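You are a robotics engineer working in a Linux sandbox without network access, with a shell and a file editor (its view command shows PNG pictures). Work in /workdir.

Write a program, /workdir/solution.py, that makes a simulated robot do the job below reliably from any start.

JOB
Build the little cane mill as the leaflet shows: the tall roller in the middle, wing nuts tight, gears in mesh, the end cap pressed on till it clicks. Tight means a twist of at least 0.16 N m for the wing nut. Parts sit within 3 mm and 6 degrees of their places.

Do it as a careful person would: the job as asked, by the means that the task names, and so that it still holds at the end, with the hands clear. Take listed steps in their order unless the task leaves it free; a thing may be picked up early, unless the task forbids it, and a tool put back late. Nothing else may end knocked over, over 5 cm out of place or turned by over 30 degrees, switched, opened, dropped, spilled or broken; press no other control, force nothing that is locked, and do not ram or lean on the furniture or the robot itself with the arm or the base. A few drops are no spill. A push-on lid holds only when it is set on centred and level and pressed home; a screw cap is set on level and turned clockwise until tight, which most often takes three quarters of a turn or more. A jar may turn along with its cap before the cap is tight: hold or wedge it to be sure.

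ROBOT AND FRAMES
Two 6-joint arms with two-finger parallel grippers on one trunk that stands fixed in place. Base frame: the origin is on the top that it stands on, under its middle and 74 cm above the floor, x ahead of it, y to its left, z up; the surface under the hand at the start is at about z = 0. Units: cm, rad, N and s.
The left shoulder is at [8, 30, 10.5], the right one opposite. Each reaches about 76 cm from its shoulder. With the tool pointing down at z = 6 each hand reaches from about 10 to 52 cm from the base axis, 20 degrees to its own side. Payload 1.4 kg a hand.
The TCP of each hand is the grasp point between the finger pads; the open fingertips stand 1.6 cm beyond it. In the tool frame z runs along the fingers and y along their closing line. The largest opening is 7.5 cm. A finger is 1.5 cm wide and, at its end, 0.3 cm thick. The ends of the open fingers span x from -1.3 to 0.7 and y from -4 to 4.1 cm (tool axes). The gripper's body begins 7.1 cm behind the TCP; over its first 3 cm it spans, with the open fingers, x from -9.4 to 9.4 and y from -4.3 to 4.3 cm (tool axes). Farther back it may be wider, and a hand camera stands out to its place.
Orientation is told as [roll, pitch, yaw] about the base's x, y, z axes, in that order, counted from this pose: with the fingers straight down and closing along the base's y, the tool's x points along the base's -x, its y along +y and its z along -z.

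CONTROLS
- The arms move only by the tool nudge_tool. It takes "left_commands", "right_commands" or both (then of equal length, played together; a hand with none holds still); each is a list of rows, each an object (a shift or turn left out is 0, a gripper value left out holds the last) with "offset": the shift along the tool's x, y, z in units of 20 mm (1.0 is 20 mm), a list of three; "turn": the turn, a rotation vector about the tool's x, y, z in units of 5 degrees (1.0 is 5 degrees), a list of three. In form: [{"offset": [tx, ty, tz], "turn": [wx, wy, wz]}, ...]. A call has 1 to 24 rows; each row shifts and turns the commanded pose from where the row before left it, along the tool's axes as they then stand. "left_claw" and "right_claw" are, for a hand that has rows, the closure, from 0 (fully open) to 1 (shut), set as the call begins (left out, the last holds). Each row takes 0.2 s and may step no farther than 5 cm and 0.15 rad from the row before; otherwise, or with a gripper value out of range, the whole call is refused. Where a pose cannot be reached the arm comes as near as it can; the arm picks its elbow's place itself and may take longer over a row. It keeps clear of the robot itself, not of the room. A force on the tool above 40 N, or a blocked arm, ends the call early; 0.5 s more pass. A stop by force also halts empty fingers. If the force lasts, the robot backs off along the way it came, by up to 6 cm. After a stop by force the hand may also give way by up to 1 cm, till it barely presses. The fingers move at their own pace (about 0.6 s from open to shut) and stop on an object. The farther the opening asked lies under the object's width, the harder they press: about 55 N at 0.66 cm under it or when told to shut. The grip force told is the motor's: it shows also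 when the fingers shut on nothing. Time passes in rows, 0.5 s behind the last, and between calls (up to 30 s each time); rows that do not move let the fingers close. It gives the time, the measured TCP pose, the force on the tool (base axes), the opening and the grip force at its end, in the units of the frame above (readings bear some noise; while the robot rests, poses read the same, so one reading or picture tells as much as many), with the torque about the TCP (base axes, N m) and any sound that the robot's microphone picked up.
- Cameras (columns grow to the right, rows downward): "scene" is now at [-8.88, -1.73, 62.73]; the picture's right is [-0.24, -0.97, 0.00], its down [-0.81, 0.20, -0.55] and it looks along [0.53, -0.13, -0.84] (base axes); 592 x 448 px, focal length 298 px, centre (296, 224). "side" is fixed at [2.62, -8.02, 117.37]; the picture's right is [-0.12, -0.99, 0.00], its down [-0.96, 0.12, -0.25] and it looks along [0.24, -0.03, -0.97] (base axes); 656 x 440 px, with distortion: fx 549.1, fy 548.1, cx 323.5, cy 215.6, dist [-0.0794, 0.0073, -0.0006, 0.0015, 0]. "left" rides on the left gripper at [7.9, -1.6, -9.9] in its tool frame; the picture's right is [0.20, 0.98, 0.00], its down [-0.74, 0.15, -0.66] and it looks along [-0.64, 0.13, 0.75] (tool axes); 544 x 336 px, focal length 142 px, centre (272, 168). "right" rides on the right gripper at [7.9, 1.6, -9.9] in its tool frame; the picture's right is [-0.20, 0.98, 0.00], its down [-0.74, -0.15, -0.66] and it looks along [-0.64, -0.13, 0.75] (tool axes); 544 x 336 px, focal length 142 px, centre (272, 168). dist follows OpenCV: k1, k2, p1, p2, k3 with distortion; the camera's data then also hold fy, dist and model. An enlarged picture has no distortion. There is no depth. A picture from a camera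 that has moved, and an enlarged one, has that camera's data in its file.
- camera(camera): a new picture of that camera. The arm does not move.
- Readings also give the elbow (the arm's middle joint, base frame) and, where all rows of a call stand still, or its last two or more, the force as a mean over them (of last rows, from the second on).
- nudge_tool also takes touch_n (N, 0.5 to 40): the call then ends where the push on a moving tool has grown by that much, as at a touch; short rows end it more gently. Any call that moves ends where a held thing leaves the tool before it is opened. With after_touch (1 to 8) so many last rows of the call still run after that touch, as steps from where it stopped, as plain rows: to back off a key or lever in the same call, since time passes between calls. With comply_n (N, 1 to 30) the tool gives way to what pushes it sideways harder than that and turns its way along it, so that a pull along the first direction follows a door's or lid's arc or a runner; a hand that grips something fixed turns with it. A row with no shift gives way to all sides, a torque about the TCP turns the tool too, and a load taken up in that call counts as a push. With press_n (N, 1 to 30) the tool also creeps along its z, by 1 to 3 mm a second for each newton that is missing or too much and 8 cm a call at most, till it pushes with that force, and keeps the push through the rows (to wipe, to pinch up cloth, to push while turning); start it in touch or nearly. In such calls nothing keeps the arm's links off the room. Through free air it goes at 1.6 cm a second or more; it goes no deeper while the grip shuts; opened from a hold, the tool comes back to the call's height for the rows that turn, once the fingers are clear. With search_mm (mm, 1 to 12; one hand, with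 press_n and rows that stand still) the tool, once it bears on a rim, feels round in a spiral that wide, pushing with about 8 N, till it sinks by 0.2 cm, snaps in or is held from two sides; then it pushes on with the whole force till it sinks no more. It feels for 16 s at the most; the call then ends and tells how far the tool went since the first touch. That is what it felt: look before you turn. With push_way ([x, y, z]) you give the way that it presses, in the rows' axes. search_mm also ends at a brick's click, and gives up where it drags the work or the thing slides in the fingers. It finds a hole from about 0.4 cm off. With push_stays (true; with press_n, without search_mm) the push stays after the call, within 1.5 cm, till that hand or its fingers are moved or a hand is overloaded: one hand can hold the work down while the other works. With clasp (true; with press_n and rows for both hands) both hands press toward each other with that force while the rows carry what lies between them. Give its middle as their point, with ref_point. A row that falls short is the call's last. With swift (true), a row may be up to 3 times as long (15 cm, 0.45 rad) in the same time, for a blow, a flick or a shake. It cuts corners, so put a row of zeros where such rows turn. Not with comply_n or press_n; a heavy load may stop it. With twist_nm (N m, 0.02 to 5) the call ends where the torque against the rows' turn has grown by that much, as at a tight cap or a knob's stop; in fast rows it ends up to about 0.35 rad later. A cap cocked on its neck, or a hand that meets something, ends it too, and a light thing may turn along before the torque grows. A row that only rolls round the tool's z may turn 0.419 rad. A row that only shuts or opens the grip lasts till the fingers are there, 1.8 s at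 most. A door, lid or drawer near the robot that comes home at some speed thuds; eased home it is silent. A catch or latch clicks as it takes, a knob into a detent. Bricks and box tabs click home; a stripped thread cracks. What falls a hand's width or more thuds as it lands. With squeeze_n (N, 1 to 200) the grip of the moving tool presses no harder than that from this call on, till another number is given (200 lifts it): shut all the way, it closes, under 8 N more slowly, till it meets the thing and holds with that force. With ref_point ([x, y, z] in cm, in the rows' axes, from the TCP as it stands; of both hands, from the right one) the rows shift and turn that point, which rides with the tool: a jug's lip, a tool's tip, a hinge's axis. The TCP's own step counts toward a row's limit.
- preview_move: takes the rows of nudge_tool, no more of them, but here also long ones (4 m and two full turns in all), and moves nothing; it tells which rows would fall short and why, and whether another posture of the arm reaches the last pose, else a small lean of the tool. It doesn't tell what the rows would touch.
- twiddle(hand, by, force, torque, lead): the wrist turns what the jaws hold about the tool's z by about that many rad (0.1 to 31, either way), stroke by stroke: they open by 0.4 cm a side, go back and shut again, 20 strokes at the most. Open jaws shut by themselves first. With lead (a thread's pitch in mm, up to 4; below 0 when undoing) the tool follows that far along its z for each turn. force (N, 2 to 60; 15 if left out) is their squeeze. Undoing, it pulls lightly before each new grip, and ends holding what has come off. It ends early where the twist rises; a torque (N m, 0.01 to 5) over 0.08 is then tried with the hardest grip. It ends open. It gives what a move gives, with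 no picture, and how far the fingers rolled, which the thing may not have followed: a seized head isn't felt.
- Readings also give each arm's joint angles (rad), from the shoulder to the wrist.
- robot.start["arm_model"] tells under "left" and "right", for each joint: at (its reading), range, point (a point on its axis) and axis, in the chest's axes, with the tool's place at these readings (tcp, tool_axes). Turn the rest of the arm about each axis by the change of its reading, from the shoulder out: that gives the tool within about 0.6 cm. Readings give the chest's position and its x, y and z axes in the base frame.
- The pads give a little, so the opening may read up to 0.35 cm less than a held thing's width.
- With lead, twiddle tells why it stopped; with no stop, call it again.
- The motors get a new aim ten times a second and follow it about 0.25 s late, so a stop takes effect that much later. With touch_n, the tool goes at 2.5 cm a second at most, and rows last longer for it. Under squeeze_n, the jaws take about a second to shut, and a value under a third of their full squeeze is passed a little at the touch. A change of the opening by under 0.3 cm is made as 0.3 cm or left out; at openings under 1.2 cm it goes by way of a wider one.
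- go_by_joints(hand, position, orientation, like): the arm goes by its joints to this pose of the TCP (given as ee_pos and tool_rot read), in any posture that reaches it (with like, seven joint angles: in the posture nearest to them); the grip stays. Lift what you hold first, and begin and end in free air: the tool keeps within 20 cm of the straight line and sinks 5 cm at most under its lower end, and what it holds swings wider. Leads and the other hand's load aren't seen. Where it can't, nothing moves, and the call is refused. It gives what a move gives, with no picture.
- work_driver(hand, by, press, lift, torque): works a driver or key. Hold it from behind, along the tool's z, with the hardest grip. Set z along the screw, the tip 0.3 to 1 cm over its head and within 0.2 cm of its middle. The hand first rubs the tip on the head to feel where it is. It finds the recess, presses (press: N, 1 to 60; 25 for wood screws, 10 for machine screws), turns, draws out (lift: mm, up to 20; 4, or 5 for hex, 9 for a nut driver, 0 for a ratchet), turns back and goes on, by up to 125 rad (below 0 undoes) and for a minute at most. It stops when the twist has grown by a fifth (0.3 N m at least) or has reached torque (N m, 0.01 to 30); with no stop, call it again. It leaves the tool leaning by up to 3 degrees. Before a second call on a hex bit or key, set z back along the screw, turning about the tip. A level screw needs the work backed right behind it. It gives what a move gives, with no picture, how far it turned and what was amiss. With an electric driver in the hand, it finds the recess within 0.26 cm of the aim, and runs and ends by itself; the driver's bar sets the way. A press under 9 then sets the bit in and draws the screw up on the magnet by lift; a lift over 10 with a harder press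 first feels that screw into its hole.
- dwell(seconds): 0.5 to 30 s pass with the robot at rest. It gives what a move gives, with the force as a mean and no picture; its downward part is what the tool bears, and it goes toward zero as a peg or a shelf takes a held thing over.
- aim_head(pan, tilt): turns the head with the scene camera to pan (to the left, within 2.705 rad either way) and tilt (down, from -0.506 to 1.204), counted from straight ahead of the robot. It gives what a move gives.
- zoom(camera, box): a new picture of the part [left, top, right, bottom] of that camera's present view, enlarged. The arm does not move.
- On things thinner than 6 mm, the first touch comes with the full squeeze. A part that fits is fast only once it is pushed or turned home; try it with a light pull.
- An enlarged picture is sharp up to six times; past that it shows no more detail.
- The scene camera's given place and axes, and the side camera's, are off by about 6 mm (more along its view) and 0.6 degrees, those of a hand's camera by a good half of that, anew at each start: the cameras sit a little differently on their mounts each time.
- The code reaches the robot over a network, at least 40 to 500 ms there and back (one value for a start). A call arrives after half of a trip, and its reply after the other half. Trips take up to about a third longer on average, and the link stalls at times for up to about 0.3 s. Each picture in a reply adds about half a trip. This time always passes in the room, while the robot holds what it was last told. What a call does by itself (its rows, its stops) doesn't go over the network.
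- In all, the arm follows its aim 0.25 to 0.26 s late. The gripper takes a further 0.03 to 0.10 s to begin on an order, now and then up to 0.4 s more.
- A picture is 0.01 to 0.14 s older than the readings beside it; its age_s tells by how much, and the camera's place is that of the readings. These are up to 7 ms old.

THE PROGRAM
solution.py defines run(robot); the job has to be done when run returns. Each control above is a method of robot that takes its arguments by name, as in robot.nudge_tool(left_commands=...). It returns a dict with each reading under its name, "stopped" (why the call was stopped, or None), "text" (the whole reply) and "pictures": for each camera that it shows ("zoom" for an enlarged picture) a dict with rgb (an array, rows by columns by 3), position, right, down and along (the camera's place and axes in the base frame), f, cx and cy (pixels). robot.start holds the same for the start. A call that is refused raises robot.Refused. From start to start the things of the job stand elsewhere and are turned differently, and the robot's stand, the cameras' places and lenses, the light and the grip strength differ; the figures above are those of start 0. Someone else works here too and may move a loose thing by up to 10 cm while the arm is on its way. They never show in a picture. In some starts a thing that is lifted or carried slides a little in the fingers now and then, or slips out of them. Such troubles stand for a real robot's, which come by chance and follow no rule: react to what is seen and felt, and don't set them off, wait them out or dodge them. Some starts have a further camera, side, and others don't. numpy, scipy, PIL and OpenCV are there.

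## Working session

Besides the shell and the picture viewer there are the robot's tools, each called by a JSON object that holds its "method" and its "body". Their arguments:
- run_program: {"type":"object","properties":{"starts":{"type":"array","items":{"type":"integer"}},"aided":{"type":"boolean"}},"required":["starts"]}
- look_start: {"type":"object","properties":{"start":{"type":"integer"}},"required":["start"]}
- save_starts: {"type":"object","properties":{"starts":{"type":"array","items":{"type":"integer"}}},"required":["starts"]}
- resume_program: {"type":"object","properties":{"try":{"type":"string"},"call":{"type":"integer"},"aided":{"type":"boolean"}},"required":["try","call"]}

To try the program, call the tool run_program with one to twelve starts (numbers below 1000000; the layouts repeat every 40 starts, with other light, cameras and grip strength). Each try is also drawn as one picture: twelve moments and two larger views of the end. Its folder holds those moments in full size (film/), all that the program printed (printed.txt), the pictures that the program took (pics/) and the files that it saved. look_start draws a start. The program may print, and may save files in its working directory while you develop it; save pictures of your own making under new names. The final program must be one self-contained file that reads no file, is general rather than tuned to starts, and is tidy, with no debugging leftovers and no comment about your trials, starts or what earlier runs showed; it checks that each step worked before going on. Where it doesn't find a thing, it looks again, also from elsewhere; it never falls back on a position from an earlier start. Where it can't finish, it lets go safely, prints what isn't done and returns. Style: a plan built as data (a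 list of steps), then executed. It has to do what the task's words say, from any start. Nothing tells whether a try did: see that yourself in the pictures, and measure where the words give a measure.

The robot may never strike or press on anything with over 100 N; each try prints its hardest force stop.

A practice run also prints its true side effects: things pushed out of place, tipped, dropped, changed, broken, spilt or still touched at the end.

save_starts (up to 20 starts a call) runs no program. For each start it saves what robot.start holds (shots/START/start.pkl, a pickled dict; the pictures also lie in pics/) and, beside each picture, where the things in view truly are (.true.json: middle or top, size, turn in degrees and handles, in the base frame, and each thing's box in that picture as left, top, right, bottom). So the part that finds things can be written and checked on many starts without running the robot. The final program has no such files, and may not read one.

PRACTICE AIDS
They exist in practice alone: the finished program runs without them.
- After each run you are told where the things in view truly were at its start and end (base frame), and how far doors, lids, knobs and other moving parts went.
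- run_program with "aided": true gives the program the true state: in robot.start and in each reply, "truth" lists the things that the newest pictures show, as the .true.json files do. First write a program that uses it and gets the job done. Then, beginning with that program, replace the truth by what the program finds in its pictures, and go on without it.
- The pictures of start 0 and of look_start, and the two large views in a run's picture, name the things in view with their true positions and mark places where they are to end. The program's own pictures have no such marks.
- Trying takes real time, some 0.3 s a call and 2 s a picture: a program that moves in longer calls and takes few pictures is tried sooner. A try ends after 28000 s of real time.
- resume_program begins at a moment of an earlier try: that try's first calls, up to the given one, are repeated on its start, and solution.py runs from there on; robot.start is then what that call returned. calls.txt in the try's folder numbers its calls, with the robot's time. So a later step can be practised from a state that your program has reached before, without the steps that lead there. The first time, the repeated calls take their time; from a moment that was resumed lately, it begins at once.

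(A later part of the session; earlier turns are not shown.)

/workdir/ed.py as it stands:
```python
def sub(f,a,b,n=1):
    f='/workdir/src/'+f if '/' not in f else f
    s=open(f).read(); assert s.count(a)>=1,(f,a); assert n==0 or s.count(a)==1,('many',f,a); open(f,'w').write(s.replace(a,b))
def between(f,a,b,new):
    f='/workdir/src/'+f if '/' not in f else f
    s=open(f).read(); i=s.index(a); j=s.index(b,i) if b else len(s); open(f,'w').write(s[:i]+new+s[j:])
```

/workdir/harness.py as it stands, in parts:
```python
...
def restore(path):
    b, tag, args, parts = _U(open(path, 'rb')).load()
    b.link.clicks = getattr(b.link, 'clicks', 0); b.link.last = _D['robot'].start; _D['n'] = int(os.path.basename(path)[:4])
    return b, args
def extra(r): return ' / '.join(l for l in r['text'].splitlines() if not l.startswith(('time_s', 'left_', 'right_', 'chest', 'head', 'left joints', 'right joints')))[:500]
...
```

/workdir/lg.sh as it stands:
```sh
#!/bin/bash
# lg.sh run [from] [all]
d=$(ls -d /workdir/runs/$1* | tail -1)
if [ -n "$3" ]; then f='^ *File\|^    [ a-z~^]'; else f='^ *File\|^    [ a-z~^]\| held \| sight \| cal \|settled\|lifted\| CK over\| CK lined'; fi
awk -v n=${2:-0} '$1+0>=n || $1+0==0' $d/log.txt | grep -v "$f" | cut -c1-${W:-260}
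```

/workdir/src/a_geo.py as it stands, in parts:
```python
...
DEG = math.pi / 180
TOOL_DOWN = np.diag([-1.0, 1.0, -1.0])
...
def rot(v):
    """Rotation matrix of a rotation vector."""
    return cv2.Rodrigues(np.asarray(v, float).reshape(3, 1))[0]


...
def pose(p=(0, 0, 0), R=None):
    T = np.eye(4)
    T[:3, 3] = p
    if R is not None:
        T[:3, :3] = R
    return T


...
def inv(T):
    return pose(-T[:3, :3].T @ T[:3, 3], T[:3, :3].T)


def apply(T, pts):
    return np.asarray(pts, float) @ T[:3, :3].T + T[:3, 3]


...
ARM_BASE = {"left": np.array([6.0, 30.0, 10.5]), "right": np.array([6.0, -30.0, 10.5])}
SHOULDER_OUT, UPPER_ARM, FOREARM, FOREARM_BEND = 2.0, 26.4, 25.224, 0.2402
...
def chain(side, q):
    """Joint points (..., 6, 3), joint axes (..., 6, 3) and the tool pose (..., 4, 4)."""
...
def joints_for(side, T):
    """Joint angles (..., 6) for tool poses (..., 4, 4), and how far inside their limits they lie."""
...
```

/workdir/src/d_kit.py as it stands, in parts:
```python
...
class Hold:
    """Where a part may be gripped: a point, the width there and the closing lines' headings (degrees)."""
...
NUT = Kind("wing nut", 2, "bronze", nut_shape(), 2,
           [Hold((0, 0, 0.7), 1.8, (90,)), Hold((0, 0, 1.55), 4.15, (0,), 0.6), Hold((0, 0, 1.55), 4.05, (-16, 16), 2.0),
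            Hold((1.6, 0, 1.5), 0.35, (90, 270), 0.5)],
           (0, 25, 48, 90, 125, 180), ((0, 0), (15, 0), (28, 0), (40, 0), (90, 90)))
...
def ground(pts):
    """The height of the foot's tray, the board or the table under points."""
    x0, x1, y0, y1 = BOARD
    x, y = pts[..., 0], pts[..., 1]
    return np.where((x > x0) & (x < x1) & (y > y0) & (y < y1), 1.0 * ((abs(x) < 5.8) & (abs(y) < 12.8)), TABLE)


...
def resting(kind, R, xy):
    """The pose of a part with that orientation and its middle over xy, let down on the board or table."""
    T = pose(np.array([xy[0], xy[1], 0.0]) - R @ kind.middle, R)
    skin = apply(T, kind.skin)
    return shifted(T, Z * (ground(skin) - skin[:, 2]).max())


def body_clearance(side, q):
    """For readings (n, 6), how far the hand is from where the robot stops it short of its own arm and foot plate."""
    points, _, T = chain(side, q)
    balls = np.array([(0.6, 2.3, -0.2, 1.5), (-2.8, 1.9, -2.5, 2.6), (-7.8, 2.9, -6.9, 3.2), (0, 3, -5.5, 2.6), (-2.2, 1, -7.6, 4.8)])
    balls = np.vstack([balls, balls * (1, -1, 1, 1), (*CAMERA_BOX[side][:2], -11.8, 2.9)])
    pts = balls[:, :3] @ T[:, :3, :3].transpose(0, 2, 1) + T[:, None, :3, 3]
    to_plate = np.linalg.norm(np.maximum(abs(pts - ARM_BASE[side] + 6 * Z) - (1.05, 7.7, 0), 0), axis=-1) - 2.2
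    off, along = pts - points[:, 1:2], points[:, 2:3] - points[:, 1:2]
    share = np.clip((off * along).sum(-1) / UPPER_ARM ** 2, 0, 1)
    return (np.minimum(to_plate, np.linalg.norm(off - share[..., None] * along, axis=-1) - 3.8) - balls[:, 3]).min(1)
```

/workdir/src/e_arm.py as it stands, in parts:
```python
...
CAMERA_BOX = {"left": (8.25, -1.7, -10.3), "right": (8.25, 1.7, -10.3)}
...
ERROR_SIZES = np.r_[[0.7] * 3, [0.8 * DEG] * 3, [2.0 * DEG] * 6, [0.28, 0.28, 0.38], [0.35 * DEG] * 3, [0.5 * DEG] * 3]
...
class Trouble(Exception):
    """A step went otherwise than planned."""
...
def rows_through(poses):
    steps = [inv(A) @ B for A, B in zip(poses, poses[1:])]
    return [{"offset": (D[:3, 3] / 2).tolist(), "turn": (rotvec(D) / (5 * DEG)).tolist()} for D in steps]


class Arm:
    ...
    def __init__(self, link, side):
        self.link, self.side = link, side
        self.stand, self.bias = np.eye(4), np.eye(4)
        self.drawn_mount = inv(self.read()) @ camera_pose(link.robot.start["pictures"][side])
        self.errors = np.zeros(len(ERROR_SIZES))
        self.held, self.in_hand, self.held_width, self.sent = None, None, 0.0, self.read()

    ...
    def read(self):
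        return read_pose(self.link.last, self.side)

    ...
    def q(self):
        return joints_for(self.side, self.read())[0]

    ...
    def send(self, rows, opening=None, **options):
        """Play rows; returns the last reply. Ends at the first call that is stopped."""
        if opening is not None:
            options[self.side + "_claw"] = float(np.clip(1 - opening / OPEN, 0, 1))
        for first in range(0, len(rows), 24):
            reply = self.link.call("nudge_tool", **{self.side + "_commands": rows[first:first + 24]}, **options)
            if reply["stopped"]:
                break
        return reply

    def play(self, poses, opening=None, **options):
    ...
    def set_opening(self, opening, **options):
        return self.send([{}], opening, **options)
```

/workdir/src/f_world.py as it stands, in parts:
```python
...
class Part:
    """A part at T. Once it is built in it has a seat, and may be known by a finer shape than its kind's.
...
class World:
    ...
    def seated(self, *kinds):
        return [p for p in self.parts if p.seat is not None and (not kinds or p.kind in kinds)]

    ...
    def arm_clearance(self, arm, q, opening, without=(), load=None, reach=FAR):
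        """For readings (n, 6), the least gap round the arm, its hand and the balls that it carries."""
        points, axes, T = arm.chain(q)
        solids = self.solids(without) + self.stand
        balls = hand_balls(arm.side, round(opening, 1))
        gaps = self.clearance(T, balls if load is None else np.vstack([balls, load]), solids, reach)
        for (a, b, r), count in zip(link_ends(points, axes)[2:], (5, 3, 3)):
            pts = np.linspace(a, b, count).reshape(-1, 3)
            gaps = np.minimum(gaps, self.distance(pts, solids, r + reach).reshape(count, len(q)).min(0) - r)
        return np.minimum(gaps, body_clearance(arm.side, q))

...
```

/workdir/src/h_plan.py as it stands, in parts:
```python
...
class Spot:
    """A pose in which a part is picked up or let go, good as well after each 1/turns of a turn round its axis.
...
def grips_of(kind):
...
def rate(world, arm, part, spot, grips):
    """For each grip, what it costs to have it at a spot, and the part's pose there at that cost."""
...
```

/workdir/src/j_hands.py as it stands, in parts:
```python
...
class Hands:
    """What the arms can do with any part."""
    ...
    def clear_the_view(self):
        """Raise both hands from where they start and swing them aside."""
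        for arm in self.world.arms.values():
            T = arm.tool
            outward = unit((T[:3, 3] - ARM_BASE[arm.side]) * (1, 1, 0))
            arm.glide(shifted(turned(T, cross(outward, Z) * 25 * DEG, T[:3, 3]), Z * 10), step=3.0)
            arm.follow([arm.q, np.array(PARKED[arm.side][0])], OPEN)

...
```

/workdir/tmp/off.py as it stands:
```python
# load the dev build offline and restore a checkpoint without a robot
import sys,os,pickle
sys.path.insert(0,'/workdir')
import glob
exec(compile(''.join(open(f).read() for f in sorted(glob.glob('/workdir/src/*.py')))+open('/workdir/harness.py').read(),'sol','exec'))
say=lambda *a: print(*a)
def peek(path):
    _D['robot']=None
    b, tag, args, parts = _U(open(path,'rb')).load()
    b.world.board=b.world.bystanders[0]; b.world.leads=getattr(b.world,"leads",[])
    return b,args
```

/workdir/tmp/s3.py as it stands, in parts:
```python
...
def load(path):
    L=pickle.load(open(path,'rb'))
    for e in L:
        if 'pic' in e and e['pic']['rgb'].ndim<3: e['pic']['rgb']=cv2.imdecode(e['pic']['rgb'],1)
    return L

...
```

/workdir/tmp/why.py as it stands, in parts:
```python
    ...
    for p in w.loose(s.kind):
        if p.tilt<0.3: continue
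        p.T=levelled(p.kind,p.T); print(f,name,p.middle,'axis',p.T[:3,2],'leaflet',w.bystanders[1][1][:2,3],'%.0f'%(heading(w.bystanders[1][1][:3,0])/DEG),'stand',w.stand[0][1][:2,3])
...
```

```bash
cd /workdir && export OMP_NUM_THREADS=1 OPENBLAS_NUM_THREADS=1; sed -i 's/if p.tilt<0.3: continue/pass/' tmp/why.py; ls runs/042_start131/ck | tail -8; python3 tmp/why.py runs/042_start131/ck/0895.pkl "wing nut" runs/042_start131/ck/0927.pkl "wing nut" runs/042_start135/ck/0696.pkl "wing nut"; cat tmp/pl3.py; cat tmp/s3.py; ls tmp/worlds
```

```text
0818.pkl
0828.pkl
0839.pkl
0895.pkl
0910.pkl
0927.pkl
0943.pkl
0959.pkl
runs/042_start131/ck/0895.pkl wing nut [-14.44 -17.12  -0.2 ] axis [-0.07  0.02  1.  ] leaflet [24.45  0.35] -6 stand [-32.67  11.94]
    left ik 81 {4.05: (37, 35, 90), 4.15: (44, 36, 86)}
    left ground 0 {}
    right ik 389 {0.35: (44, 2, 38), 1.8: (65, 2, 46), 4.05: (121, 3, 92), 4.15: (159, 4, 81)}
    right ground 61 {0.35: (28, 2, 38), 1.8: (6, 2, 23), 4.05: (18, 3, 11), 4.15: (9, 4, 12)}
    right self 9 {4.05: (6, 3, 11), 4.15: (3, 4, 9)}
runs/042_start131/ck/0927.pkl wing nut [-14.58 -17.12  -0.25] axis [-0.02  0.01  1.  ] leaflet [24.45  0.35] -6 stand [-32.67  11.94]
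    left ik 88 {4.05: (40, 35, 90), 4.15: (48, 35, 90)}
    left ground 0 {}
    right ik 394 {0.35: (45, 1, 40), 1.8: (66, 1, 44), 4.05: (120, 1, 90), 4.15: (163, 1, 80)}
    right ground 34 {0.35: (28, 1, 40), 1.8: (6, 1, 20)}
    right fix3 33 {0.35: (27, 1, 40), 1.8: (6, 1, 20)}
    right self 0 {}
runs/042_start135/ck/0696.pkl wing nut [-15.4  -11.05  -0.47] axis [-1.   -0.07 -0.  ] leaflet [22.27  0.38] -1 stand [-31.93  12.26]
    left ik 0 {}
    right ik 142 {4.05: (71, 2, 98), 4.15: (71, 18, 99)}
    right ground 13 {4.05: (13, 2, 25)}
    right fix3 11 {4.05: (11, 2, 25)}
    right self 1 {4.05: (1, 5, 5)}
# plan all steps offline on stored worlds: files as arguments
exec(open('tmp/off.py').read())
say=checkpoint=lambda *a:None
class Done(Exception): pass
def lean(T): return '%.0f%s'%(angle_between(T[:3,2],-Z)/DEG,'b' if T[2,0]<0 else 't')
def mock(b,out):
    w=b.world
    def pick_up(route):
        arm,p=route.arm,route.part; p.T=route.start; arm.held,arm.in_hand,arm.held_width=p,inv(route.grip),route.width; p.home=p.T
        out.append('%s:%s%.1f t%.0f w%.1f %s'%(p.kind.name,arm.side[0],route.cost,p.tilt/DEG,route.width,lean(route.start@route.grip))); b.worst=max(b.worst,route.cost); return True
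    def set_down(arm,spot,T): arm.held.T=spot.rest.T; arm.held=None; out.append('>%s%s%s'%(lean(T@inv(arm.in_hand)),'H' if spot.socket else '',spot.rest.T[:2,3].round(0)))
    def put_in(arm,seat,*a,**k):
        out.append('>'+lean(seat@inv(arm.in_hand))); arm.held.T=arm.held.seat=b.seat_of(b.step); arm.held=None; raise Done
    b.pick_up,b.set_down,b.put_in=pick_up,set_down,put_in
    for n in ('travel','sight_held','check_grip','rise','park'): setattr(b,n,lambda *a,**k:None)
    b.eyes.find_turn=lambda part,shape,period: 0.0 if part.kind is GEAR else 0.4
def plan(f):
    b,_=peek(f); w=b.world; out=[]; mock(b,out); t=time.time(); lines=[]
    for step in PLAN:
        b.step=step; b.worst=0; del out[:]
        if step.skill=='tighten': continue
        if not w.loose(step.kind): w.parts.append(Part(step.kind,b.seat_of(step),b.seat_of(step))); continue
        try: getattr(b,step.skill)(step)
        except Done: pass
        except Trouble as e:
            p=w.loose(step.kind)[0]; out.append('FAIL %s %s'%(e,[(q.middle.round(1),round(q.tilt/DEG)) for q in w.loose(step.kind)])); p.T=p.seat=b.seat_of(step); b.worst=99
            for a in w.arms.values(): a.held=None
        if b.worst>4.5 or len(out)>2: lines.append('   '+step.name+': '+' '.join(out))
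    print(f,inv(w.stand[0][1])[:2,3].round(0),'%.0fs'%(time.time()-t),*lines,sep='\n' if 0 else ' \n'[:1]) if not lines else print(f,inv(w.stand[0][1])[:2,3].round(0),'%.0fs\n'%(time.time()-t)+'\n'.join(lines),flush=True)
if __name__=='__main__':
    for f in sys.argv[1:]: plan(f)
# offline survey on recorded pictures -> tmp/worlds/N.pkl
exec(open('tmp/off.py').read())
def load(path):
    L=pickle.load(open(path,'rb'))
    for e in L:
        if 'pic' in e and e['pic']['rgb'].ndim<3: e['pic']['rgb']=cv2.imdecode(e['pic']['rgb'],1)
    return L

src=open('fake.py').read(); exec(src[src.index('class Fake'):])
say=lambda *a:None
for st in map(int,sys.argv[1:]):
    t=time.time(); r=Fake(st); R=_Robot(r); R.zoom=lambda **k: dict(r.zoom(**k),text=''); b=Builder(R); e=b.eyes
    e.find_mill(); tiles=e.tiles(); e.find_bystanders(tiles)
    e.survey(tiles,e.shoot_fixed); print(st,'%.0fs'%(time.time()-t),compare(b.world.parts,r.truth,r.mill),[(p.kind.name,p.middle) for p in b.world.open_leads(KINDS)],flush=True)
    b.world.parts+=b.world.open_leads(KINDS)[:1]
    with open('tmp/worlds/%d.pkl'%st,'wb') as f:
        p=_P(f); p.names={id(v):n for n,v in _NAMED().items()}; p.dump((b,'',(),None))
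106.pkl
110.pkl
117.pkl
44.pkl
45.pkl
46.pkl
51.pkl
53.pkl
56.pkl
58.pkl
65.pkl
74.pkl
78.pkl
80.pkl
81.pkl
82.pkl
83.pkl
89.pkl
```

```bash
cd /workdir && export OMP_NUM_THREADS=1 OPENBLAS_NUM_THREADS=1; cat > tmp/sc.py <<'E'
exec(open('tmp/off.py').read())
b,_=peek('runs/042_start131/ck/0910.pkl'); arm=b.world.arms['right']
print(arm.q, arm.read(), body_clearance('right',arm.q[None]))
P,A,T=chain('right',arm.q); print(P)
balls = np.array([(0.6, 2.3, -0.2, 1.5), (-2.8, 1.9, -2.5, 2.6), (-7.8, 2.9, -6.9, 3.2), (0, 3, -5.5, 2.6), (-2.2, 1, -7.6, 4.8)])
balls = np.vstack([balls, balls * (1, -1, 1, 1), (*CAMERA_BOX['right'][:2], -11.8, 2.9)])
print(apply(T,balls[:,:3]))
for f in ('runs/038_start20/self.pkl','runs/039_start20/self.pkl'):
    D=pickle.load(open(f,'rb')); print(len(D))
    for d in D[:4]: print(d[1].shape, d[2][:700])
    import collections
    print(collections.Counter(x for d in D for x in set(re.findall(r'row[s]? [\d\-, to]+: ([a-z\' ]+)',d[2]))))
E
python3 tmp/sc.py; grep -l "robot's body" runs/04*/moves.txt | xargs grep -c "robot's body"
```

```text
[-0.26 -0.6   2.46  1.25 -0.01  1.16] [[ -0.15   0.99   0.03  17.96]
 [  0.99   0.15   0.01 -28.75]
 [  0.     0.03  -1.     7.03]
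 [  0.     0.     0.     1.  ]] [0.88]
[[  6.   -30.    10.5 ]
 [  7.93 -30.51  10.5 ]
 [ -6.41 -26.7   32.33]
 [ 17.93 -33.17  31.04]
 [ 18.12 -33.22  23.64]
 [ 18.12 -33.22  23.64]]
[[ 20.14 -27.82   7.3 ]
 [ 20.18 -31.26   9.58]
 [ 21.77 -36.09  13.99]
 [ 20.77 -28.35  12.62]
 [ 19.05 -30.84  14.65]
 [ 15.59 -28.49   7.16]
 [ 16.42 -31.82   9.46]
 [ 16.03 -36.94  13.82]
 [ 14.83 -29.23  12.44]
 [ 17.07 -31.13  14.59]
 [ 18.09 -20.43  18.9 ]]
520
(24, 6) left hand would fall short: row 16, 17, 18, 19, 20, 21, 22, 23, 24 (row 16: the arm would meet the robot's body; short by 3.3 cm and 0.052 rad; no clear posture reaches the last pose from here)
(24, 6) every row is in reach
(24, 6) left hand would fall short: row 14, 15, 16, 17, 18, 19, 20, 21, 22, 23, 24 (row 14: the arm would meet the robot's body; short by 0.4 cm and 0.017 rad; no clear posture reaches the last pose from here)
(24, 6) every row is in reach
Counter({"the arm would meet the robot's body": 361, 'the arm would meet the other arm': 3, 'joint ': 2})
700
(23, 6) right hand would fall short: row 17, 18, 19, 20, 21, 22, 23 (row 17: the arm would meet the robot's body; short by 0.7 cm and 0.0 rad; no clear posture reaches the last pose from here)
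(23, 6) right hand would fall short: row 5, 6, 7, 8, 9, 10, 11, 12, 13, 14, 15, 16, 17, 18, 19, 20, 21, 22, 23 (row 5: the arm would meet the robot's body; short by 0.4 cm and 0.017 rad; no clear posture reaches the last pose from here)
(23, 6) right hand would fall short: row 16, 17, 18, 19, 20, 21, 22, 23 (row 16: the arm would meet the robot's body; short by 1.0 cm and 0.0 rad; no clear posture reaches the last pose from here)
(23, 6) right hand would fall short: row 18, 19, 20, 21, 22, 23 (row 18: the arm would meet the robot's body; short by 0.9 cm and 0.0 rad; no clear posture reaches the last pose from here; it does with the tool turned by [-0.105, 0.506, -0.052] rad about the base axes)
Counter({"the arm would meet the robot's body": 696})
6
```

```bash
cd /workdir && cat > exp/x.py <<'E'
def experiment(robot):
    b = Hands(robot); b.clear_the_view()
    out = []; rng = np.random.default_rng(5)
    side = 'right'; arm = b.world.arms[side]
    for opening in (0.5, 2.4, 4.8, 6.0, 7.5):
        arm.set_opening(opening); arm.set_opening(opening); q0 = arm.q; n = len(out)
        while len(out) < n + 260:
            a = rng.uniform(-1.5, 1.5); u = np.array([math.cos(a), math.sin(a), 0])
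            R = rot(rng.normal(0, .33, 3) * (1, 1, 0)) @ rot(Z * rng.uniform(-4, 4)) @ TOOL_DOWN
            z = rng.uniform(1.6, 8.0)
            Ts = np.array([pose(ARM_BASE[side] * (1, 1, 0) + u * r + Z * z, R) for r in np.r_[22, 19, np.arange(17, 6, -0.7)]])
            Q, room = joints_for(side, Ts); k = np.argmax(np.r_[room, -1] < 0.03)
            if k < 9 or R[2, 2] > -0.5: continue
            Q = Q[:k]; mid = np.array([Q[0, 0], 0, 1.3, .5, 0, 0])
            if body_clearance(side, Q).min() > 1.5: continue
            Q = np.vstack([np.linspace(q0, mid, 5)[1:], np.linspace(mid, Q[0], 3)[1:-1], Q])
            try: r = robot.preview_move(**{side + '_commands': rows_through([arm.read(), *chain(side, Q)[2]])})
            except robot.Refused as e: r = dict(text='REFUSED ' + str(e))
            out.append((side, Q, r['text'], arm.opening))
    pickle.dump(out, open('self.pkl', 'wb'))
E
python3 build.py dev exp/x.py
```

```text
2719 lines
ATTR? pkl
```

{"method": "run_program", "body": {"starts": [20], "aided": true}}

```text
start 20: the program ran to its end; ended at 95 s after 1314 calls; force stops 0; side effects: none; picture: runs/043_start20/film.png
truly, at the start (base frame, cm): bronze bush middle [32.7, 28.1, 2.4], turned -125.0 degrees; side roller middle [49.1, 31.4, 7.1], turned -27.0 degrees; iron gear middle [46.1, -37.2, 2.4], turned -40.0 degrees; bronze bush middle [22.7, 15.7, 2.4], turned 103.0 degrees; king roller middle [46.5, 8.0, 8.9], turned -90.0 degrees; iron gear middle [49.1, -50.8, 2.4], turned 175.0 degrees; bronze bush middle [22.8, 24.3, 2.4], turned -6.0 degrees; side roller middle [46.5, 17.0, 7.2], turned -90.0 degrees; iron gear middle [33.9, -55.4, 2.4], turned -62.0 degrees; spacer tube middle [27.0, 16.0, 5.0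], turned -90.0 degrees; spacer tube middle [27.0, 8.0, 5.0], turned -90.0 degrees; bridge plate middle [47.5, -12.0, 2.5], turned -90.0 degrees; mill crank middle [32.9, -37.8, 4.7], turned 100.0 degrees; wing nut middle [17.1, -27.1, 1.1], turned -118.0 degrees; wing nut middle [25.2, -57.4, 1.1], turned 36.0 degrees; end cap middle [17.3, -47.3, 0.8], turned 128.0 degrees
truly, at the end (base frame, cm): bronze bush middle [32.7, 28.1, 2.4], turned -125.0 degrees; side roller middle [49.1, 31.4, 7.1], turned -27.0 degrees; iron gear middle [46.1, -37.2, 2.4], turned -40.0 degrees; bronze bush middle [22.7, 15.7, 2.4], turned 103.0 degrees; king roller middle [46.5, 8.0, 8.9], turned -90.0 degrees; iron gear middle [49.1, -50.8, 2.4], turned 175.0 degrees; bronze bush middle [22.8, 24.3, 2.4], turned -6.0 degrees; side roller middle [46.5, 17.0, 7.2], turned -90.0 degrees; iron gear middle [33.9, -55.4, 2.4], turned -62.0 degrees; spacer tube middle [27.0, 16.0, 5.0], turned -90.0 degrees; spacer tube middle [27.0, 8.0, 5.0], turned -90.0 degrees; bridge plate middle [47.5, -12.0, 2.5], turned -90.0 degrees; mill crank middle [32.9, -37.8, 4.7], turned 100.0 degrees; wing nut middle [17.1, -27.1, 1.1], turned -118.0 degrees; wing nut middle [25.2, -57.4, 1.1], turned 36.0 degrees; end cap middle [17.3, -47.3, 0.8], turned 128.0 degrees
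```

```bash
cd /workdir && export OMP_NUM_THREADS=1 OPENBLAS_NUM_THREADS=1; cat > tmp/sc.py <<'E'
exec(open('tmp/off.py').read())
D=pickle.load(open('runs/043_start20/self.pkl','rb'))
OK,BAD=[],[]
for side,Q,t,o in D:
    m=re.search(r"\(row (\d+): the arm would meet the robot's body; short by ([\d.]+) cm",t)
    if m:
        k=int(m.group(1))-1
        if k<7: continue
        OK.append((*Q[k-1],o)); BAD.append((*Q[k],o,float(m.group(2))))
    elif 'every row' in t: OK.append((*Q[-1],o))
OK,BAD=np.array(OK),np.array(BAD); pickle.dump((OK,BAD),open('tmp/self.pkl','wb'))
for o in np.unique(OK[:,6].round(0)):
    a=body_clearance('right',OK[OK[:,6].round(0)==o,:6]); c=body_clearance('right',BAD[BAD[:,6].round(0)==o,:6])
    print(o,len(a),len(c),'ok',np.percentile(a,[1,10,50,90]),'bad',np.percentile(c,[10,50,90,99]))
print(np.percentile(BAD[:,7],[0,10,25,50,75,90,100]))
E
python3 tmp/sc.py
```

```text
1.0 242 236 ok [-1.84 -1.47 -0.66  0.18] bad [-1.95 -1.23 -0.33  0.16]
2.0 245 244 ok [-1.37 -0.92 -0.36  0.21] bad [-1.53 -0.91 -0.29  0.28]
5.0 241 239 ok [-1.41 -0.44  0.34  0.99] bad [-0.98 -0.28  0.34  0.8 ]
6.0 234 231 ok [-1.59 -0.56  0.63  1.33] bad [-1.19  0.07  0.64  1.18]
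8.0 233 230 ok [-1.04 -0.33  1.09  1.89] bad [-1.01  0.5   1.24  1.53]
[0.3 0.4 0.5 0.7 0.9 1.  2.2]
```

```bash
cd /workdir && export OMP_NUM_THREADS=1 OPENBLAS_NUM_THREADS=1; cat > tmp/sc2.py <<'E'
exec(open('tmp/off.py').read())
OK,BAD=pickle.load(open('tmp/self.pkl','rb')); A=np.vstack([OK,BAD[:,:7]]); sign=np.r_[np.ones(len(OK)),-np.ones(len(BAD))]
P,AX,T=chain('right',A[:,:6]); O=A[:,6]; B=ARM_BASE['right']
nf,nb=int(sys.argv[1]),int(sys.argv[2]); rng=np.random.default_rng(int(sys.argv[3]))
def parts(p):
    f=p[:4*nf].reshape(nf,4); h=p[4*nf:4*(nf+nb)].reshape(nb,4); c=p[4*(nf+nb):4*(nf+nb)+4]; g=p[4*(nf+nb)+4:]
    return f,h,c,g
def model(p,full=False):
    f,h,c,g=parts(p)
    F=np.repeat(f[None],len(A),0); F[:,:,1]+=O[:,None]/2; L=np.concatenate([F,np.repeat(h[None],len(A),0)],1)
    L=np.concatenate([L,L*(1,-1,1,1),np.repeat(c[None,None],len(A),0)],1)
    pts=L[...,:3]@T[:,:3,:3].transpose(0,2,1)+T[:,None,:3,3]
    d1=np.linalg.norm(np.maximum(abs(pts-B-(g[0],0,g[1]))-(g[2],g[3],0),0),axis=-1)-g[4]
    off,al=pts-P[:,1:2],P[:,2:3]-P[:,1:2]; s=np.clip((off*al).sum(-1)/UPPER_ARM**2,0,1)
    d2=np.linalg.norm(off-s[...,None]*al,axis=-1)-g[5]
    across=AX[:,None,1]; s=np.clip((off*across).sum(-1),-g[6],g[6]); d3=np.linalg.norm(off-s[...,None]*across,axis=-1)-g[7]
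    o=pts-B; d4=np.hypot(np.hypot(o[...,0],o[...,1]),np.maximum(o[...,2]-g[8],0))-g[9]
    D=np.stack([d1,d2,d3,d4],-1)-L[...,3:]
    return D if full else D.min((1,2))
f0=np.array([(0.3,0.3,0.3,1.2),(-2.8,0.3,-2.5,2.3),(0,1,-5.5,2.4),(-7,1,-5,2.4),(-4,1,-5,2.4)])[:nf]; h0=np.array([(-7.8,2.5,-6.9,3.0),(-2.2,1,-7.6,4.3),(0,2.5,-7,2.3)])[:nb]
p0=np.r_[f0.ravel(),h0.ravel(),8.25,1.7,-11.8,2.9, 0,-6,1.05,7.7,2.2, 3.4, 1.5,3.4, -3,3.5]
def res(p):
    m=model(p)*sign
    return np.r_[np.maximum(0.12-m,0), 0.15*np.maximum(m-0.5,0)*(np.arange(len(m))>=len(OK)), 0.08*(p-p0)]
best=None
for k in range(6):
    s=optimize.least_squares(res,(p0 if best is None else best.x)+rng.normal(0,.5,len(p0))*(k>0),loss='soft_l1',f_scale=0.4,max_nfev=30)
    if best is None or s.cost<best.cost: best=s
m=model(best.x); print(nf,nb,'cost %.1f'%best.cost,'ok',np.percentile(m[sign>0],[1,5,25,50]),'bad',np.percentile(m[sign<0],[50,75,95,99,100]))
for x in parts(best.x): print(x.round(1).tolist())
D=model(best.x,True)[sign<0]; i=D.reshape(len(D),-1).argmin(1); print('body',np.bincount(i%4),'ball',np.bincount(i//4))
E
(python3 tmp/sc2.py 3 2 0; python3 tmp/sc2.py 5 3 0) > tmp/o1.txt & (python3 tmp/sc2.py 4 2 1;  python3 tmp/sc2.py 4 1 2) > tmp/o2.txt; wait; cat tmp/o1.txt tmp/o2.txt
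```

```text
3 2 cost 35.2 ok [-0.78 -0.38  0.05  0.3 ] bad [-0.28 -0.02  0.34  0.65  1.2 ]
[[-0.1, -0.1, -0.0, 1.7], [-6.2, 0.6, -6.2, 3.0], [-0.4, 1.2, -5.7, 2.2]]
[[-7.2, 1.6, -8.3, 3.3], [-1.7, -1.3, -8.3, 3.5]]
[8.3, 2.0, -11.0, 1.8]
[0.1, -6.0, 1.1, 7.9, 2.4, 4.1, 3.1, 2.1, -3.0, 3.3]
body [385 770  25] ball [109 100 131  24  67 156  91 172  25  41 264]
5 3 cost 28.4 ok [-0.75 -0.33  0.08  0.31] bad [-0.28 -0.04  0.28  0.51  0.83]
[[-0.0, -0.2, 0.1, 1.9], [-3.4, 1.1, -2.6, 1.4], [-0.2, 1.4, -5.7, 2.2], [-5.0, 0.4, -6.2, 3.2], [-8.1, 2.0, -6.4, 1.8]]
[[-8.1, 3.9, -8.1, 1.4], [-3.6, -0.0, -9.1, 5.0], [-0.1, 3.3, -7.8, 1.6]]
[8.3, 2.0, -11.1, 2.1]
[-0.1, -5.9, 1.4, 8.0, 1.9, 3.7, 2.7, 2.1, -3.2, 2.9]
body [389 760  31] ball [ 94  37 115  54  33  14  40  31 147  39 159  53  33   7  26  35 263]
4 2 cost 31.1 ok [-0.76 -0.36  0.06  0.31] bad [-0.27 -0.04  0.29  0.53  0.93]
[[-0.1, -0.2, 0.1, 1.8], [-3.7, 1.3, -2.7, 1.2], [-0.2, 1.4, -5.7, 2.1], [-6.5, 1.0, -6.5, 2.8]]
[[-7.2, 1.6, -8.3, 3.5], [-1.7, 1.2, -8.3, 3.7]]
[8.3, 2.0, -11.0, 2.0]
[0.0, -6.0, 1.3, 7.9, 2.1, 3.9, 2.8, 2.1, -3.0, 2.8]
body [397 754  29] ball [100  42 122  76  23  41 151  43 164  67  22  66 263]
4 1 cost 34.2 ok [-0.76 -0.38  0.05  0.29] bad [-0.29 -0.03  0.33  0.65  1.51]
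[[-0.1, -0.2, 0.0, 1.6], [-4.0, 1.3, -3.2, 1.1], [-0.4, 1.2, -5.8, 2.2], [-7.5, 1.5, -6.5, 2.1]]
[[-3.1, 0.0, -8.8, 4.8]]
[8.3, 2.0, -11.0, 1.8]
[-0.2, -5.9, 1.6, 8.1, 2.2, 4.1, 3.0, 2.2, -3.0, 3.3]
body [384 772  24] ball [ 99  47 140  62  54 155  39 186  65  69 264]
```

```bash
cd /workdir && export OMP_NUM_THREADS=1 OPENBLAS_NUM_THREADS=1; python3 - <<'E'
from ed import *
between('d_kit.py','def body_clearance','\0' if 0 else None,'''def body_clearance(side, q, opening):
    """For readings (n, 6), how far the hand is from where the robot stops it short of its own arm and foot plate."""
    points, _, T = chain(side, q)
    finger = np.array([(-0.1, -0.2, 0.1, 1.8), (-3.7, 1.3, -2.7, 1.2), (-0.2, 1.4, -5.7, 2.1), (-6.5, 1.0, -6.5, 2.8)])
    balls = np.vstack([finger + (0, opening / 2, 0, 0), (-7.2, 1.6, -8.3, 3.5), (-1.7, 1.2, -8.3, 3.7)])
    balls = np.vstack([balls, balls * (1, -1, 1, 1), (*CAMERA_BOX[side][:2], -11.0, 2.0)])
    pts = balls[:, :3] @ T[:, :3, :3].transpose(0, 2, 1) + T[:, None, :3, 3]
    to_plate = np.linalg.norm(np.maximum(abs(pts - ARM_BASE[side] + 6 * Z) - (1.3, 7.9, 0), 0), axis=-1) - 2.3
    off, along = pts - points[:, 1:2], points[:, 2:3] - points[:, 1:2]
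    share = np.clip((off * along).sum(-1) / UPPER_ARM ** 2, 0, 1)
    return (np.minimum(to_plate, np.linalg.norm(off - share[..., None] * along, axis=-1) - 4.1) - balls[:, 3]).min(1)
''')
sub('f_world.py',"body_clearance(arm.side, q))","body_clearance(arm.side, q, opening) - arm.caution)")
sub('e_arm.py',"self.errors = np.zeros(len(ERROR_SIZES))\n","self.errors, self.caution = np.zeros(len(ERROR_SIZES)), 0.0\n")
sub('e_arm.py','''            if reply["stopped"]:
                break
        return reply
''','''            if "robot's body" in reply["text"]:
                self.caution += 0.3
                raise Trouble(f"the {self.side} hand came too near its own arm")
            if reply["stopped"]:
                break
        return reply
''')
sub('tmp/off.py',"    return b,args","    for a in b.world.arms.values(): a.caution=getattr(a,'caution',0.0)\n    return b,args")
sub('/workdir/harness.py',"    return b, args","    for a in b.world.arms.values(): a.caution = getattr(a, 'caution', 0.0)\n    return b, args")
E
cat > tmp/mc.py <<'E'
# how often a nut near the right arm's base can be taken
exec(open('tmp/off.py').read())
def lying(h,s):
    R=rot(Z*h)@rot(X*90*DEG)@rot(Z*s*20*DEG); return R
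def run_(f,n,tag=''):
    b,_=peek(f); w=b.world; w.parts=w.seated(); w.bystanders=w.bystanders[:2]; S=w.stand[0][1]; rng=np.random.default_rng(0); out=[]
    while len(out)<n:
        lie=len(out)%2; xy=apply(S,(rng.uniform(11,22),rng.uniform(-46,-14),0))[:2]; R=lying(rng.uniform(0,7),rng.choice([-1,1])) if lie else rot(Z*rng.uniform(0,7))
        T=resting(NUT,R,xy); sk=apply(T,NUT.skin)
        if abs(sk[:,2].min()-ground(xy))>.02 or xy[0]<-16: continue
        p=Part(NUT,T); w.parts.append(p)
        c=[rate(w,a,p,Spot(T,2),grips_of(NUT))[0]+grips_of(NUT).costs for a in w.arms.values()]; w.parts.pop()
        d=np.linalg.norm(apply(inv(S),p.middle)[:2]-(6,-30)); out.append((lie,d,min(map(np.min,c)),np.isfinite(c[0]).sum(),np.isfinite(c[1]).sum(),xy[0]))
    out=np.array(out)
    for lie in(0,1):
        print(tag,'lying' if lie else 'upright',end=' ')
        for lo,hi in((8,11),(11,13),(13,15),(15,18),(18,30)):
            o=out[(out[:,0]==lie)&(out[:,1]>=lo)&(out[:,1]<hi)]; print('d%d-%d: %d/%d (L %d)'%(lo,hi,np.isfinite(o[:,2]).sum(),len(o),(o[:,3]>0).sum()),end='  ')
        print()
if __name__=='__main__':
    for tag in ('now','flats','flats+high'):
        if tag=='flats': NUT.holds.append(Hold((0,0,0.7),1.65,(67.5,112.5),0.3))
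        if tag=='flats+high': NUT.holds.append(Hold((0,0,1.8),4.1,(0,-16,16),1.5))
        grips_of.cache_clear(); print(len(grips_of(NUT).costs))
        run_(sys.argv[1],400,tag)
E
python3 - <<'E'
import sys; sys.argv=['x']
exec(open('/workdir/tmp/off.py').read())
import glob
for f in sorted(glob.glob('/workdir/tmp/worlds/*.pkl')): print(f[-7:],inv(peek(f)[0].world.stand[0][1])[:2,3].round(1),end=' ')
E
(python3 tmp/mc.py runs/042_start131/ck/0895.pkl > tmp/o1.txt & python3 tmp/mc.py tmp/worlds/74.pkl > tmp/o2.txt; wait; echo; cat tmp/o1.txt tmp/o2.txt)
```

```text
106.pkl [32.9 -1.2] 110.pkl [ 32.7 -12.2] 117.pkl [ 32.4 -11.9] /44.pkl [32.7 -2.5] /45.pkl [ 32.8 -11.7] /46.pkl [ 32.9 -21.4] /51.pkl [ 32.6 -11.6] /53.pkl [ 33.1 -22.2] /56.pkl [32.8 -1.9] /58.pkl [33.5 -2.5] /65.pkl [ 32.  -22.1] /74.pkl [27.8 -6.8] /78.pkl [ 32.5 -22.1] /80.pkl [ 32.5 -21.1] /81.pkl [ 32.3 -11.9] /82.pkl [32.7 -6.9] /83.pkl [ 32.  -11.7] /89.pkl [ 33.4 -12.7] 
951
now upright d8-11: 3/3 (L 2)  d11-13: 29/29 (L 15)  d13-15: 41/41 (L 26)  d15-18: 76/76 (L 48)  d18-30: 51/51 (L 24)  
now lying d8-11: 0/0 (L 0)  d11-13: 13/34 (L 3)  d13-15: 18/40 (L 6)  d15-18: 62/76 (L 20)  d18-30: 42/50 (L 13)  
965
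flats upright d8-11: 3/3 (L 2)  d11-13: 29/29 (L 15)  d13-15: 41/41 (L 26)  d15-18: 76/76 (L 48)  d18-30: 51/51 (L 24)  
flats lying d8-11: 0/0 (L 0)  d11-13: 13/34 (L 3)  d13-15: 18/40 (L 6)  d15-18: 62/76 (L 20)  d18-30: 42/50 (L 13)  
1685
flats+high upright d8-11: 3/3 (L 2)  d11-13: 29/29 (L 17)  d13-15: 41/41 (L 26)  d15-18: 76/76 (L 48)  d18-30: 51/51 (L 24)  
flats+high lying d8-11: 0/0 (L 0)  d11-13: 13/34 (L 3)  d13-15: 19/40 (L 8)  d15-18: 62/76 (L 22)  d18-30: 42/50 (L 14)  
951
now upright d8-11: 13/17 (L 6)  d11-13: 34/34 (L 23)  d13-15: 48/48 (L 34)  d15-18: 56/56 (L 29)  d18-30: 32/32 (L 11)  
now lying d8-11: 9/23 (L 3)  d11-13: 20/27 (L 8)  d13-15: 40/46 (L 13)  d15-18: 55/61 (L 19)  d18-30: 30/36 (L 11)  
965
flats upright d8-11: 13/17 (L 6)  d11-13: 34/34 (L 23)  d13-15: 48/48 (L 34)  d15-18: 56/56 (L 29)  d18-30: 32/32 (L 11)  
flats lying d8-11: 9/23 (L 3)  d11-13: 20/27 (L 8)  d13-15: 40/46 (L 13)  d15-18: 55/61 (L 19)  d18-30: 30/36 (L 11)  
1685
flats+high upright d8-11: 13/17 (L 6)  d11-13: 34/34 (L 23)  d13-15: 48/48 (L 34)  d15-18: 56/56 (L 29)  d18-30: 32/32 (L 11)  
flats+high lying d8-11: 13/23 (L 6)  d11-13: 20/27 (L 8)  d13-15: 41/46 (L 13)  d15-18: 55/61 (L 24)  d18-30: 31/36 (L 11)  
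```

```bash
cd /workdir && grep -H "TROUBLE" runs/04[0-2]*/log.txt | sed 's/runs.//; s/.log.txt//' | cut -c1-110 | awk '{k=$1" "$5" "$6" "$7" "$8" "$9" "$10; if(k!=p)print; p=k}' | head -70; grep -H "left the tool\|heard" runs/04[0-2]*/moves.txt | grep -v "snap" | sed 's/runs.//; s/.moves.txt//' | cut -c1-260 | head -30
```

```text
041_start106: 108  327 TROUBLE the grip on the bush missed 
041_start106: 281  636 TROUBLE the bush is no longer where it was 
041_start106: 340  701 TROUBLE the grip on the bush missed 
041_start106: 487  921 TROUBLE the grip on the side roller missed 
041_start106: 591 1053 TROUBLE the side roller is no longer where it was 
041_start106:1000 1636 TROUBLE the side roller is no longer where it was 
041_start110: 476 1032 TROUBLE the grip on the spacer missed 
041_start110: 502 1056 TROUBLE operands could not be broadcast together with remapped shapes [original->remapp
041_start117: 460 1082 TROUBLE the bridge in the hand can't be made out 
041_start80: 284  794 TROUBLE the bush doesn't go in 
041_start80: 286  857 TROUBLE the right arm fell short of its way (None) 
041_start80: 352  971 TROUBLE the bush is no longer where it was 
041_start81: 860 2995 TROUBLE the gear doesn't go down 
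041_start82: 261  554 TROUBLE no bush is within reach 
042_start124: 625 1616 TROUBLE the wing nut is no longer where it was 
042_start125: 312  873 TROUBLE the side roller is no longer where it was 
042_start126: 497 1537 TROUBLE cannot unpack non-iterable NoneType object Traceback (most recent call last):
042_start126: 754 2658 TROUBLE the wing nut slipped out of the fingers 
042_start126: 871 2886 TROUBLE no wing nut is in sight 
042_start126:1102 3375 TROUBLE no wing nut is in sight 
042_start126:1217 3618 TROUBLE no wing nut is in sight 
042_start131: 344  981 TROUBLE the side roller in the hand can't be made out 
042_start131: 910 2811 TROUBLE the grip on the wing nut missed 
042_start131: 927 2827 TROUBLE no wing nut is within reach 
042_start133: 107  408 TROUBLE the bush is no longer where it was 
042_start133: 348  868 TROUBLE the right arm fell short of its way (stopped in row 22 (right hand): the held t
042_start133: 484 1129 TROUBLE the grip on the side roller missed 
042_start133:1080 3671 TROUBLE the bridge in the hand can't be made out 
042_start133:1343 4528 TROUBLE no wing nut is in sight 
042_start133:1782 5610 TROUBLE the end cap doesn't click 
042_start133:1835 5706 TROUBLE the end cap doesn't click 
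042_start133:1889 5798 TROUBLE the end cap doesn't click 
042_start133:1919 5950 TROUBLE the grip on the end cap missed 
042_start133:1980 6054 TROUBLE the end cap doesn't click 
042_start135: 180  598 TROUBLE the bush is no longer where it was 
042_start135: 698 1915 TROUBLE no wing nut is within reach 
042_start138: 584 1462 TROUBLE the king roller in the hand can't be made out 
042_start138: 729 1729 TROUBLE no side roller is within reach 
042_start158: 678 1998 TROUBLE the wing nut is no longer where it was 
042_start158:1010 2967 TROUBLE the end cap in the hand can't be made out 
041_start106:638 nudge_tool {'left_commands': 18} | heard: thud
042_start126:754 nudge_tool {'left_commands': 3} | stopped in row 2 (left hand): the held thing left the tool; the commanded pose is now the measured one
042_start133:348 nudge_tool {'right_commands': 22, 'right_claw': 0.6133333333333333} | stopped in row 22 (right hand): the held thing left the tool; the commanded pose is now the measured one
042_start133:480 nudge_tool {'left_commands': 2} | heard: thud
042_start133:1738 nudge_tool {'right_commands': 1, 'right_claw': 0.5333333333333333} | heard: thud / stops so far: 109, the hardest at 54 N
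```

```bash
cd /workdir && W=200 ./lg.sh 042_start126 | awk '$1>=560' | grep -v still | head -70 | tail -42
```

```text
 627 1921    down 0 [-0.04 -0.05 -0.12] [-0.21  0.24 -0.31] [0.9, 0.0, 5.1] 
 628 1926    down 3 [-0.05  0.02 -0.17] [-0.29  0.16 -0.23] [0.2, -0.9, 7.9] 
 631 1952 opened [-0.15 -0.06  0.04] [ 0.28 -0.02  0.  ]
 635 1956 seen wing nut [0.64 0.57] [0.64 0.54 0.  ] [447, 202, 0] place [-0.02  0.   -0.15] [-1.81  0.39 -0.8 ] tool [-0.01  0.05 -0.02] 0.3
 636 1958 TRUE [([32.5, -32.8, 14.1], 75.0, 0), ([17.2, -62.7, 0.8], -79.0, 125)]
 636 1958 CK step tighten the right wing nut
 638 1960 mill 0.69 [195, 148] [-0.01  0.01 -0.  ] -0.02
 642 1966 seen wing nut [0.55 0.58] [0.55 0.7  0.  ] [433, 21, 0] place [-0.04  0.04 -0.14] [-1.04  0.01  0.72] tool [ 0.01 -0.05  0.06] 0.3
 644 1983 stroke 412..277 w 1.55 h 0.75 [0.19, -0.05, 0.06] 
 646 2006 stroke 389..277 w 4.07 h 0.71 [0.11, -0.18, 0.08] 
 648 2026 stroke 389..277 w 1.55 h 0.67 [0.03, -0.21, 0.07] 
 651 2048 stroke 412..277 w 1.55 h 0.63 [-0.04, -0.1, 0.09] 
 653 2065 stroke 389..276 w 4.07 h 0.59 [0.14, -0.34, 0.05] 
 655 2085 stroke 389..277 w 1.55 h 0.55 [0.09, -0.1, -0.01] 
 657 2108 stroke 412..276 w 1.55 h 0.50 [0.06, -0.04, 0.02] 
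 659 2132 stroke 389..276 w 4.07 h 0.46 [0.12, -0.17, 0.09] 
 661 2152 stroke 389..277 w 1.55 h 0.42 [-0.02, -0.21, 0.04] 
 663 2171 stroke 412..277 w 1.55 h 0.38 [0.14, 0.08, 0.09] 
 665 2189 stroke 389..276 w 4.07 h 0.34 [0.16, -0.44, 0.12] 
 667 2207 stroke 389..277 w 1.55 h 0.30 [0.05, 0.11, 0.06] 
 669 2231 stroke 412..277 w 1.55 h 0.25 [0.04, -0.04, 0.0] 
 672 2252 stroke 389..276 w 4.07 h 0.21 [0.08, -0.43, 0.05] 
 674 2274 stroke 389..276 w 1.55 h 0.17 [-0.01, 0.13, 0.04] 
 676 2296 stroke 411..276 w 1.55 h 0.13 [0.03, -0.01, 0.06] 
 679 2318 stroke 389..277 w 4.07 h 0.09 [0.06, 0.09, 0.08] 
 681 2343 stroke 389..276 w 1.55 h 0.05 [0.09, 0.15, 0.08] 
 683 2371   stop stopped in row 10 (right hand): the torque grew by the amount asked; the commanded pose is now the measured one [0.2, 0.03, -0.1] 364
 684 2377   stop  [-0.12, -0.09, 0.32] 361
 685 2384 stroke 411..356 w 1.55 h 0.03 [0.05, -0.16, 0.48] 
 691 2399 seen wing nut [0.54 0.56] [0.54 0.51 0.  ] [395, 187, 0] place [-0.05  0.03 -0.07] [-0.94  0.09  0.32] tool [-0.05  0.11 -0.03] 0.3
 692 2400 TRUE [([32.5, -32.8, 13.3], 19.0, 0), ([17.2, -62.7, 0.8], -79.0, 125)]
 692 2400 CK step start the left wing nut
 694 2402 mill 0.69 [202, 149] [-0.01  0.03 -0.  ] -0.04
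 694 2431 route start the left wing nut right 14.4 [-15.33 -40.72  -0.46] tilt 126 w 4.2 lean 1 [0.   1.08 0.74]
 702 2464 at grip None [-0.02  0.08  0.01] open 5.98/6.00 [-1.5, 4.4, 0.0]
 703 2466 gripped 4.07 of 4.15 59.9 [0.3, 1.3, 0.2]
 712 2494    down 0 [-0.04  0.02  1.67] [-0.13  0.05 -0.06] [-0.6, -0.2, 0.3] 
 713 2496    down 0 [-0.12 -0.02  0.53] [-0.25  0.04 -0.06] [1.2, 3.5, 1.1] 
 714 2499    down 0 [0.02 0.06 0.16] [-0.01 -0.03 -0.13] [-2.3, -3.9, 1.4] 
 715 2505    down 0 [0.02 0.06 0.18] [-0.01 -0.03 -0.13] [-1.7, -2.2, 2.8] 
 716 2512    down 3 [-0.03  0.07  0.08] [-0.   -0.12 -0.13] [-4.3, -5.4, 1.7] 
 718 2523 opened [-0.06  0.09  0.08] [-0.01 -0.11  0.01]
```

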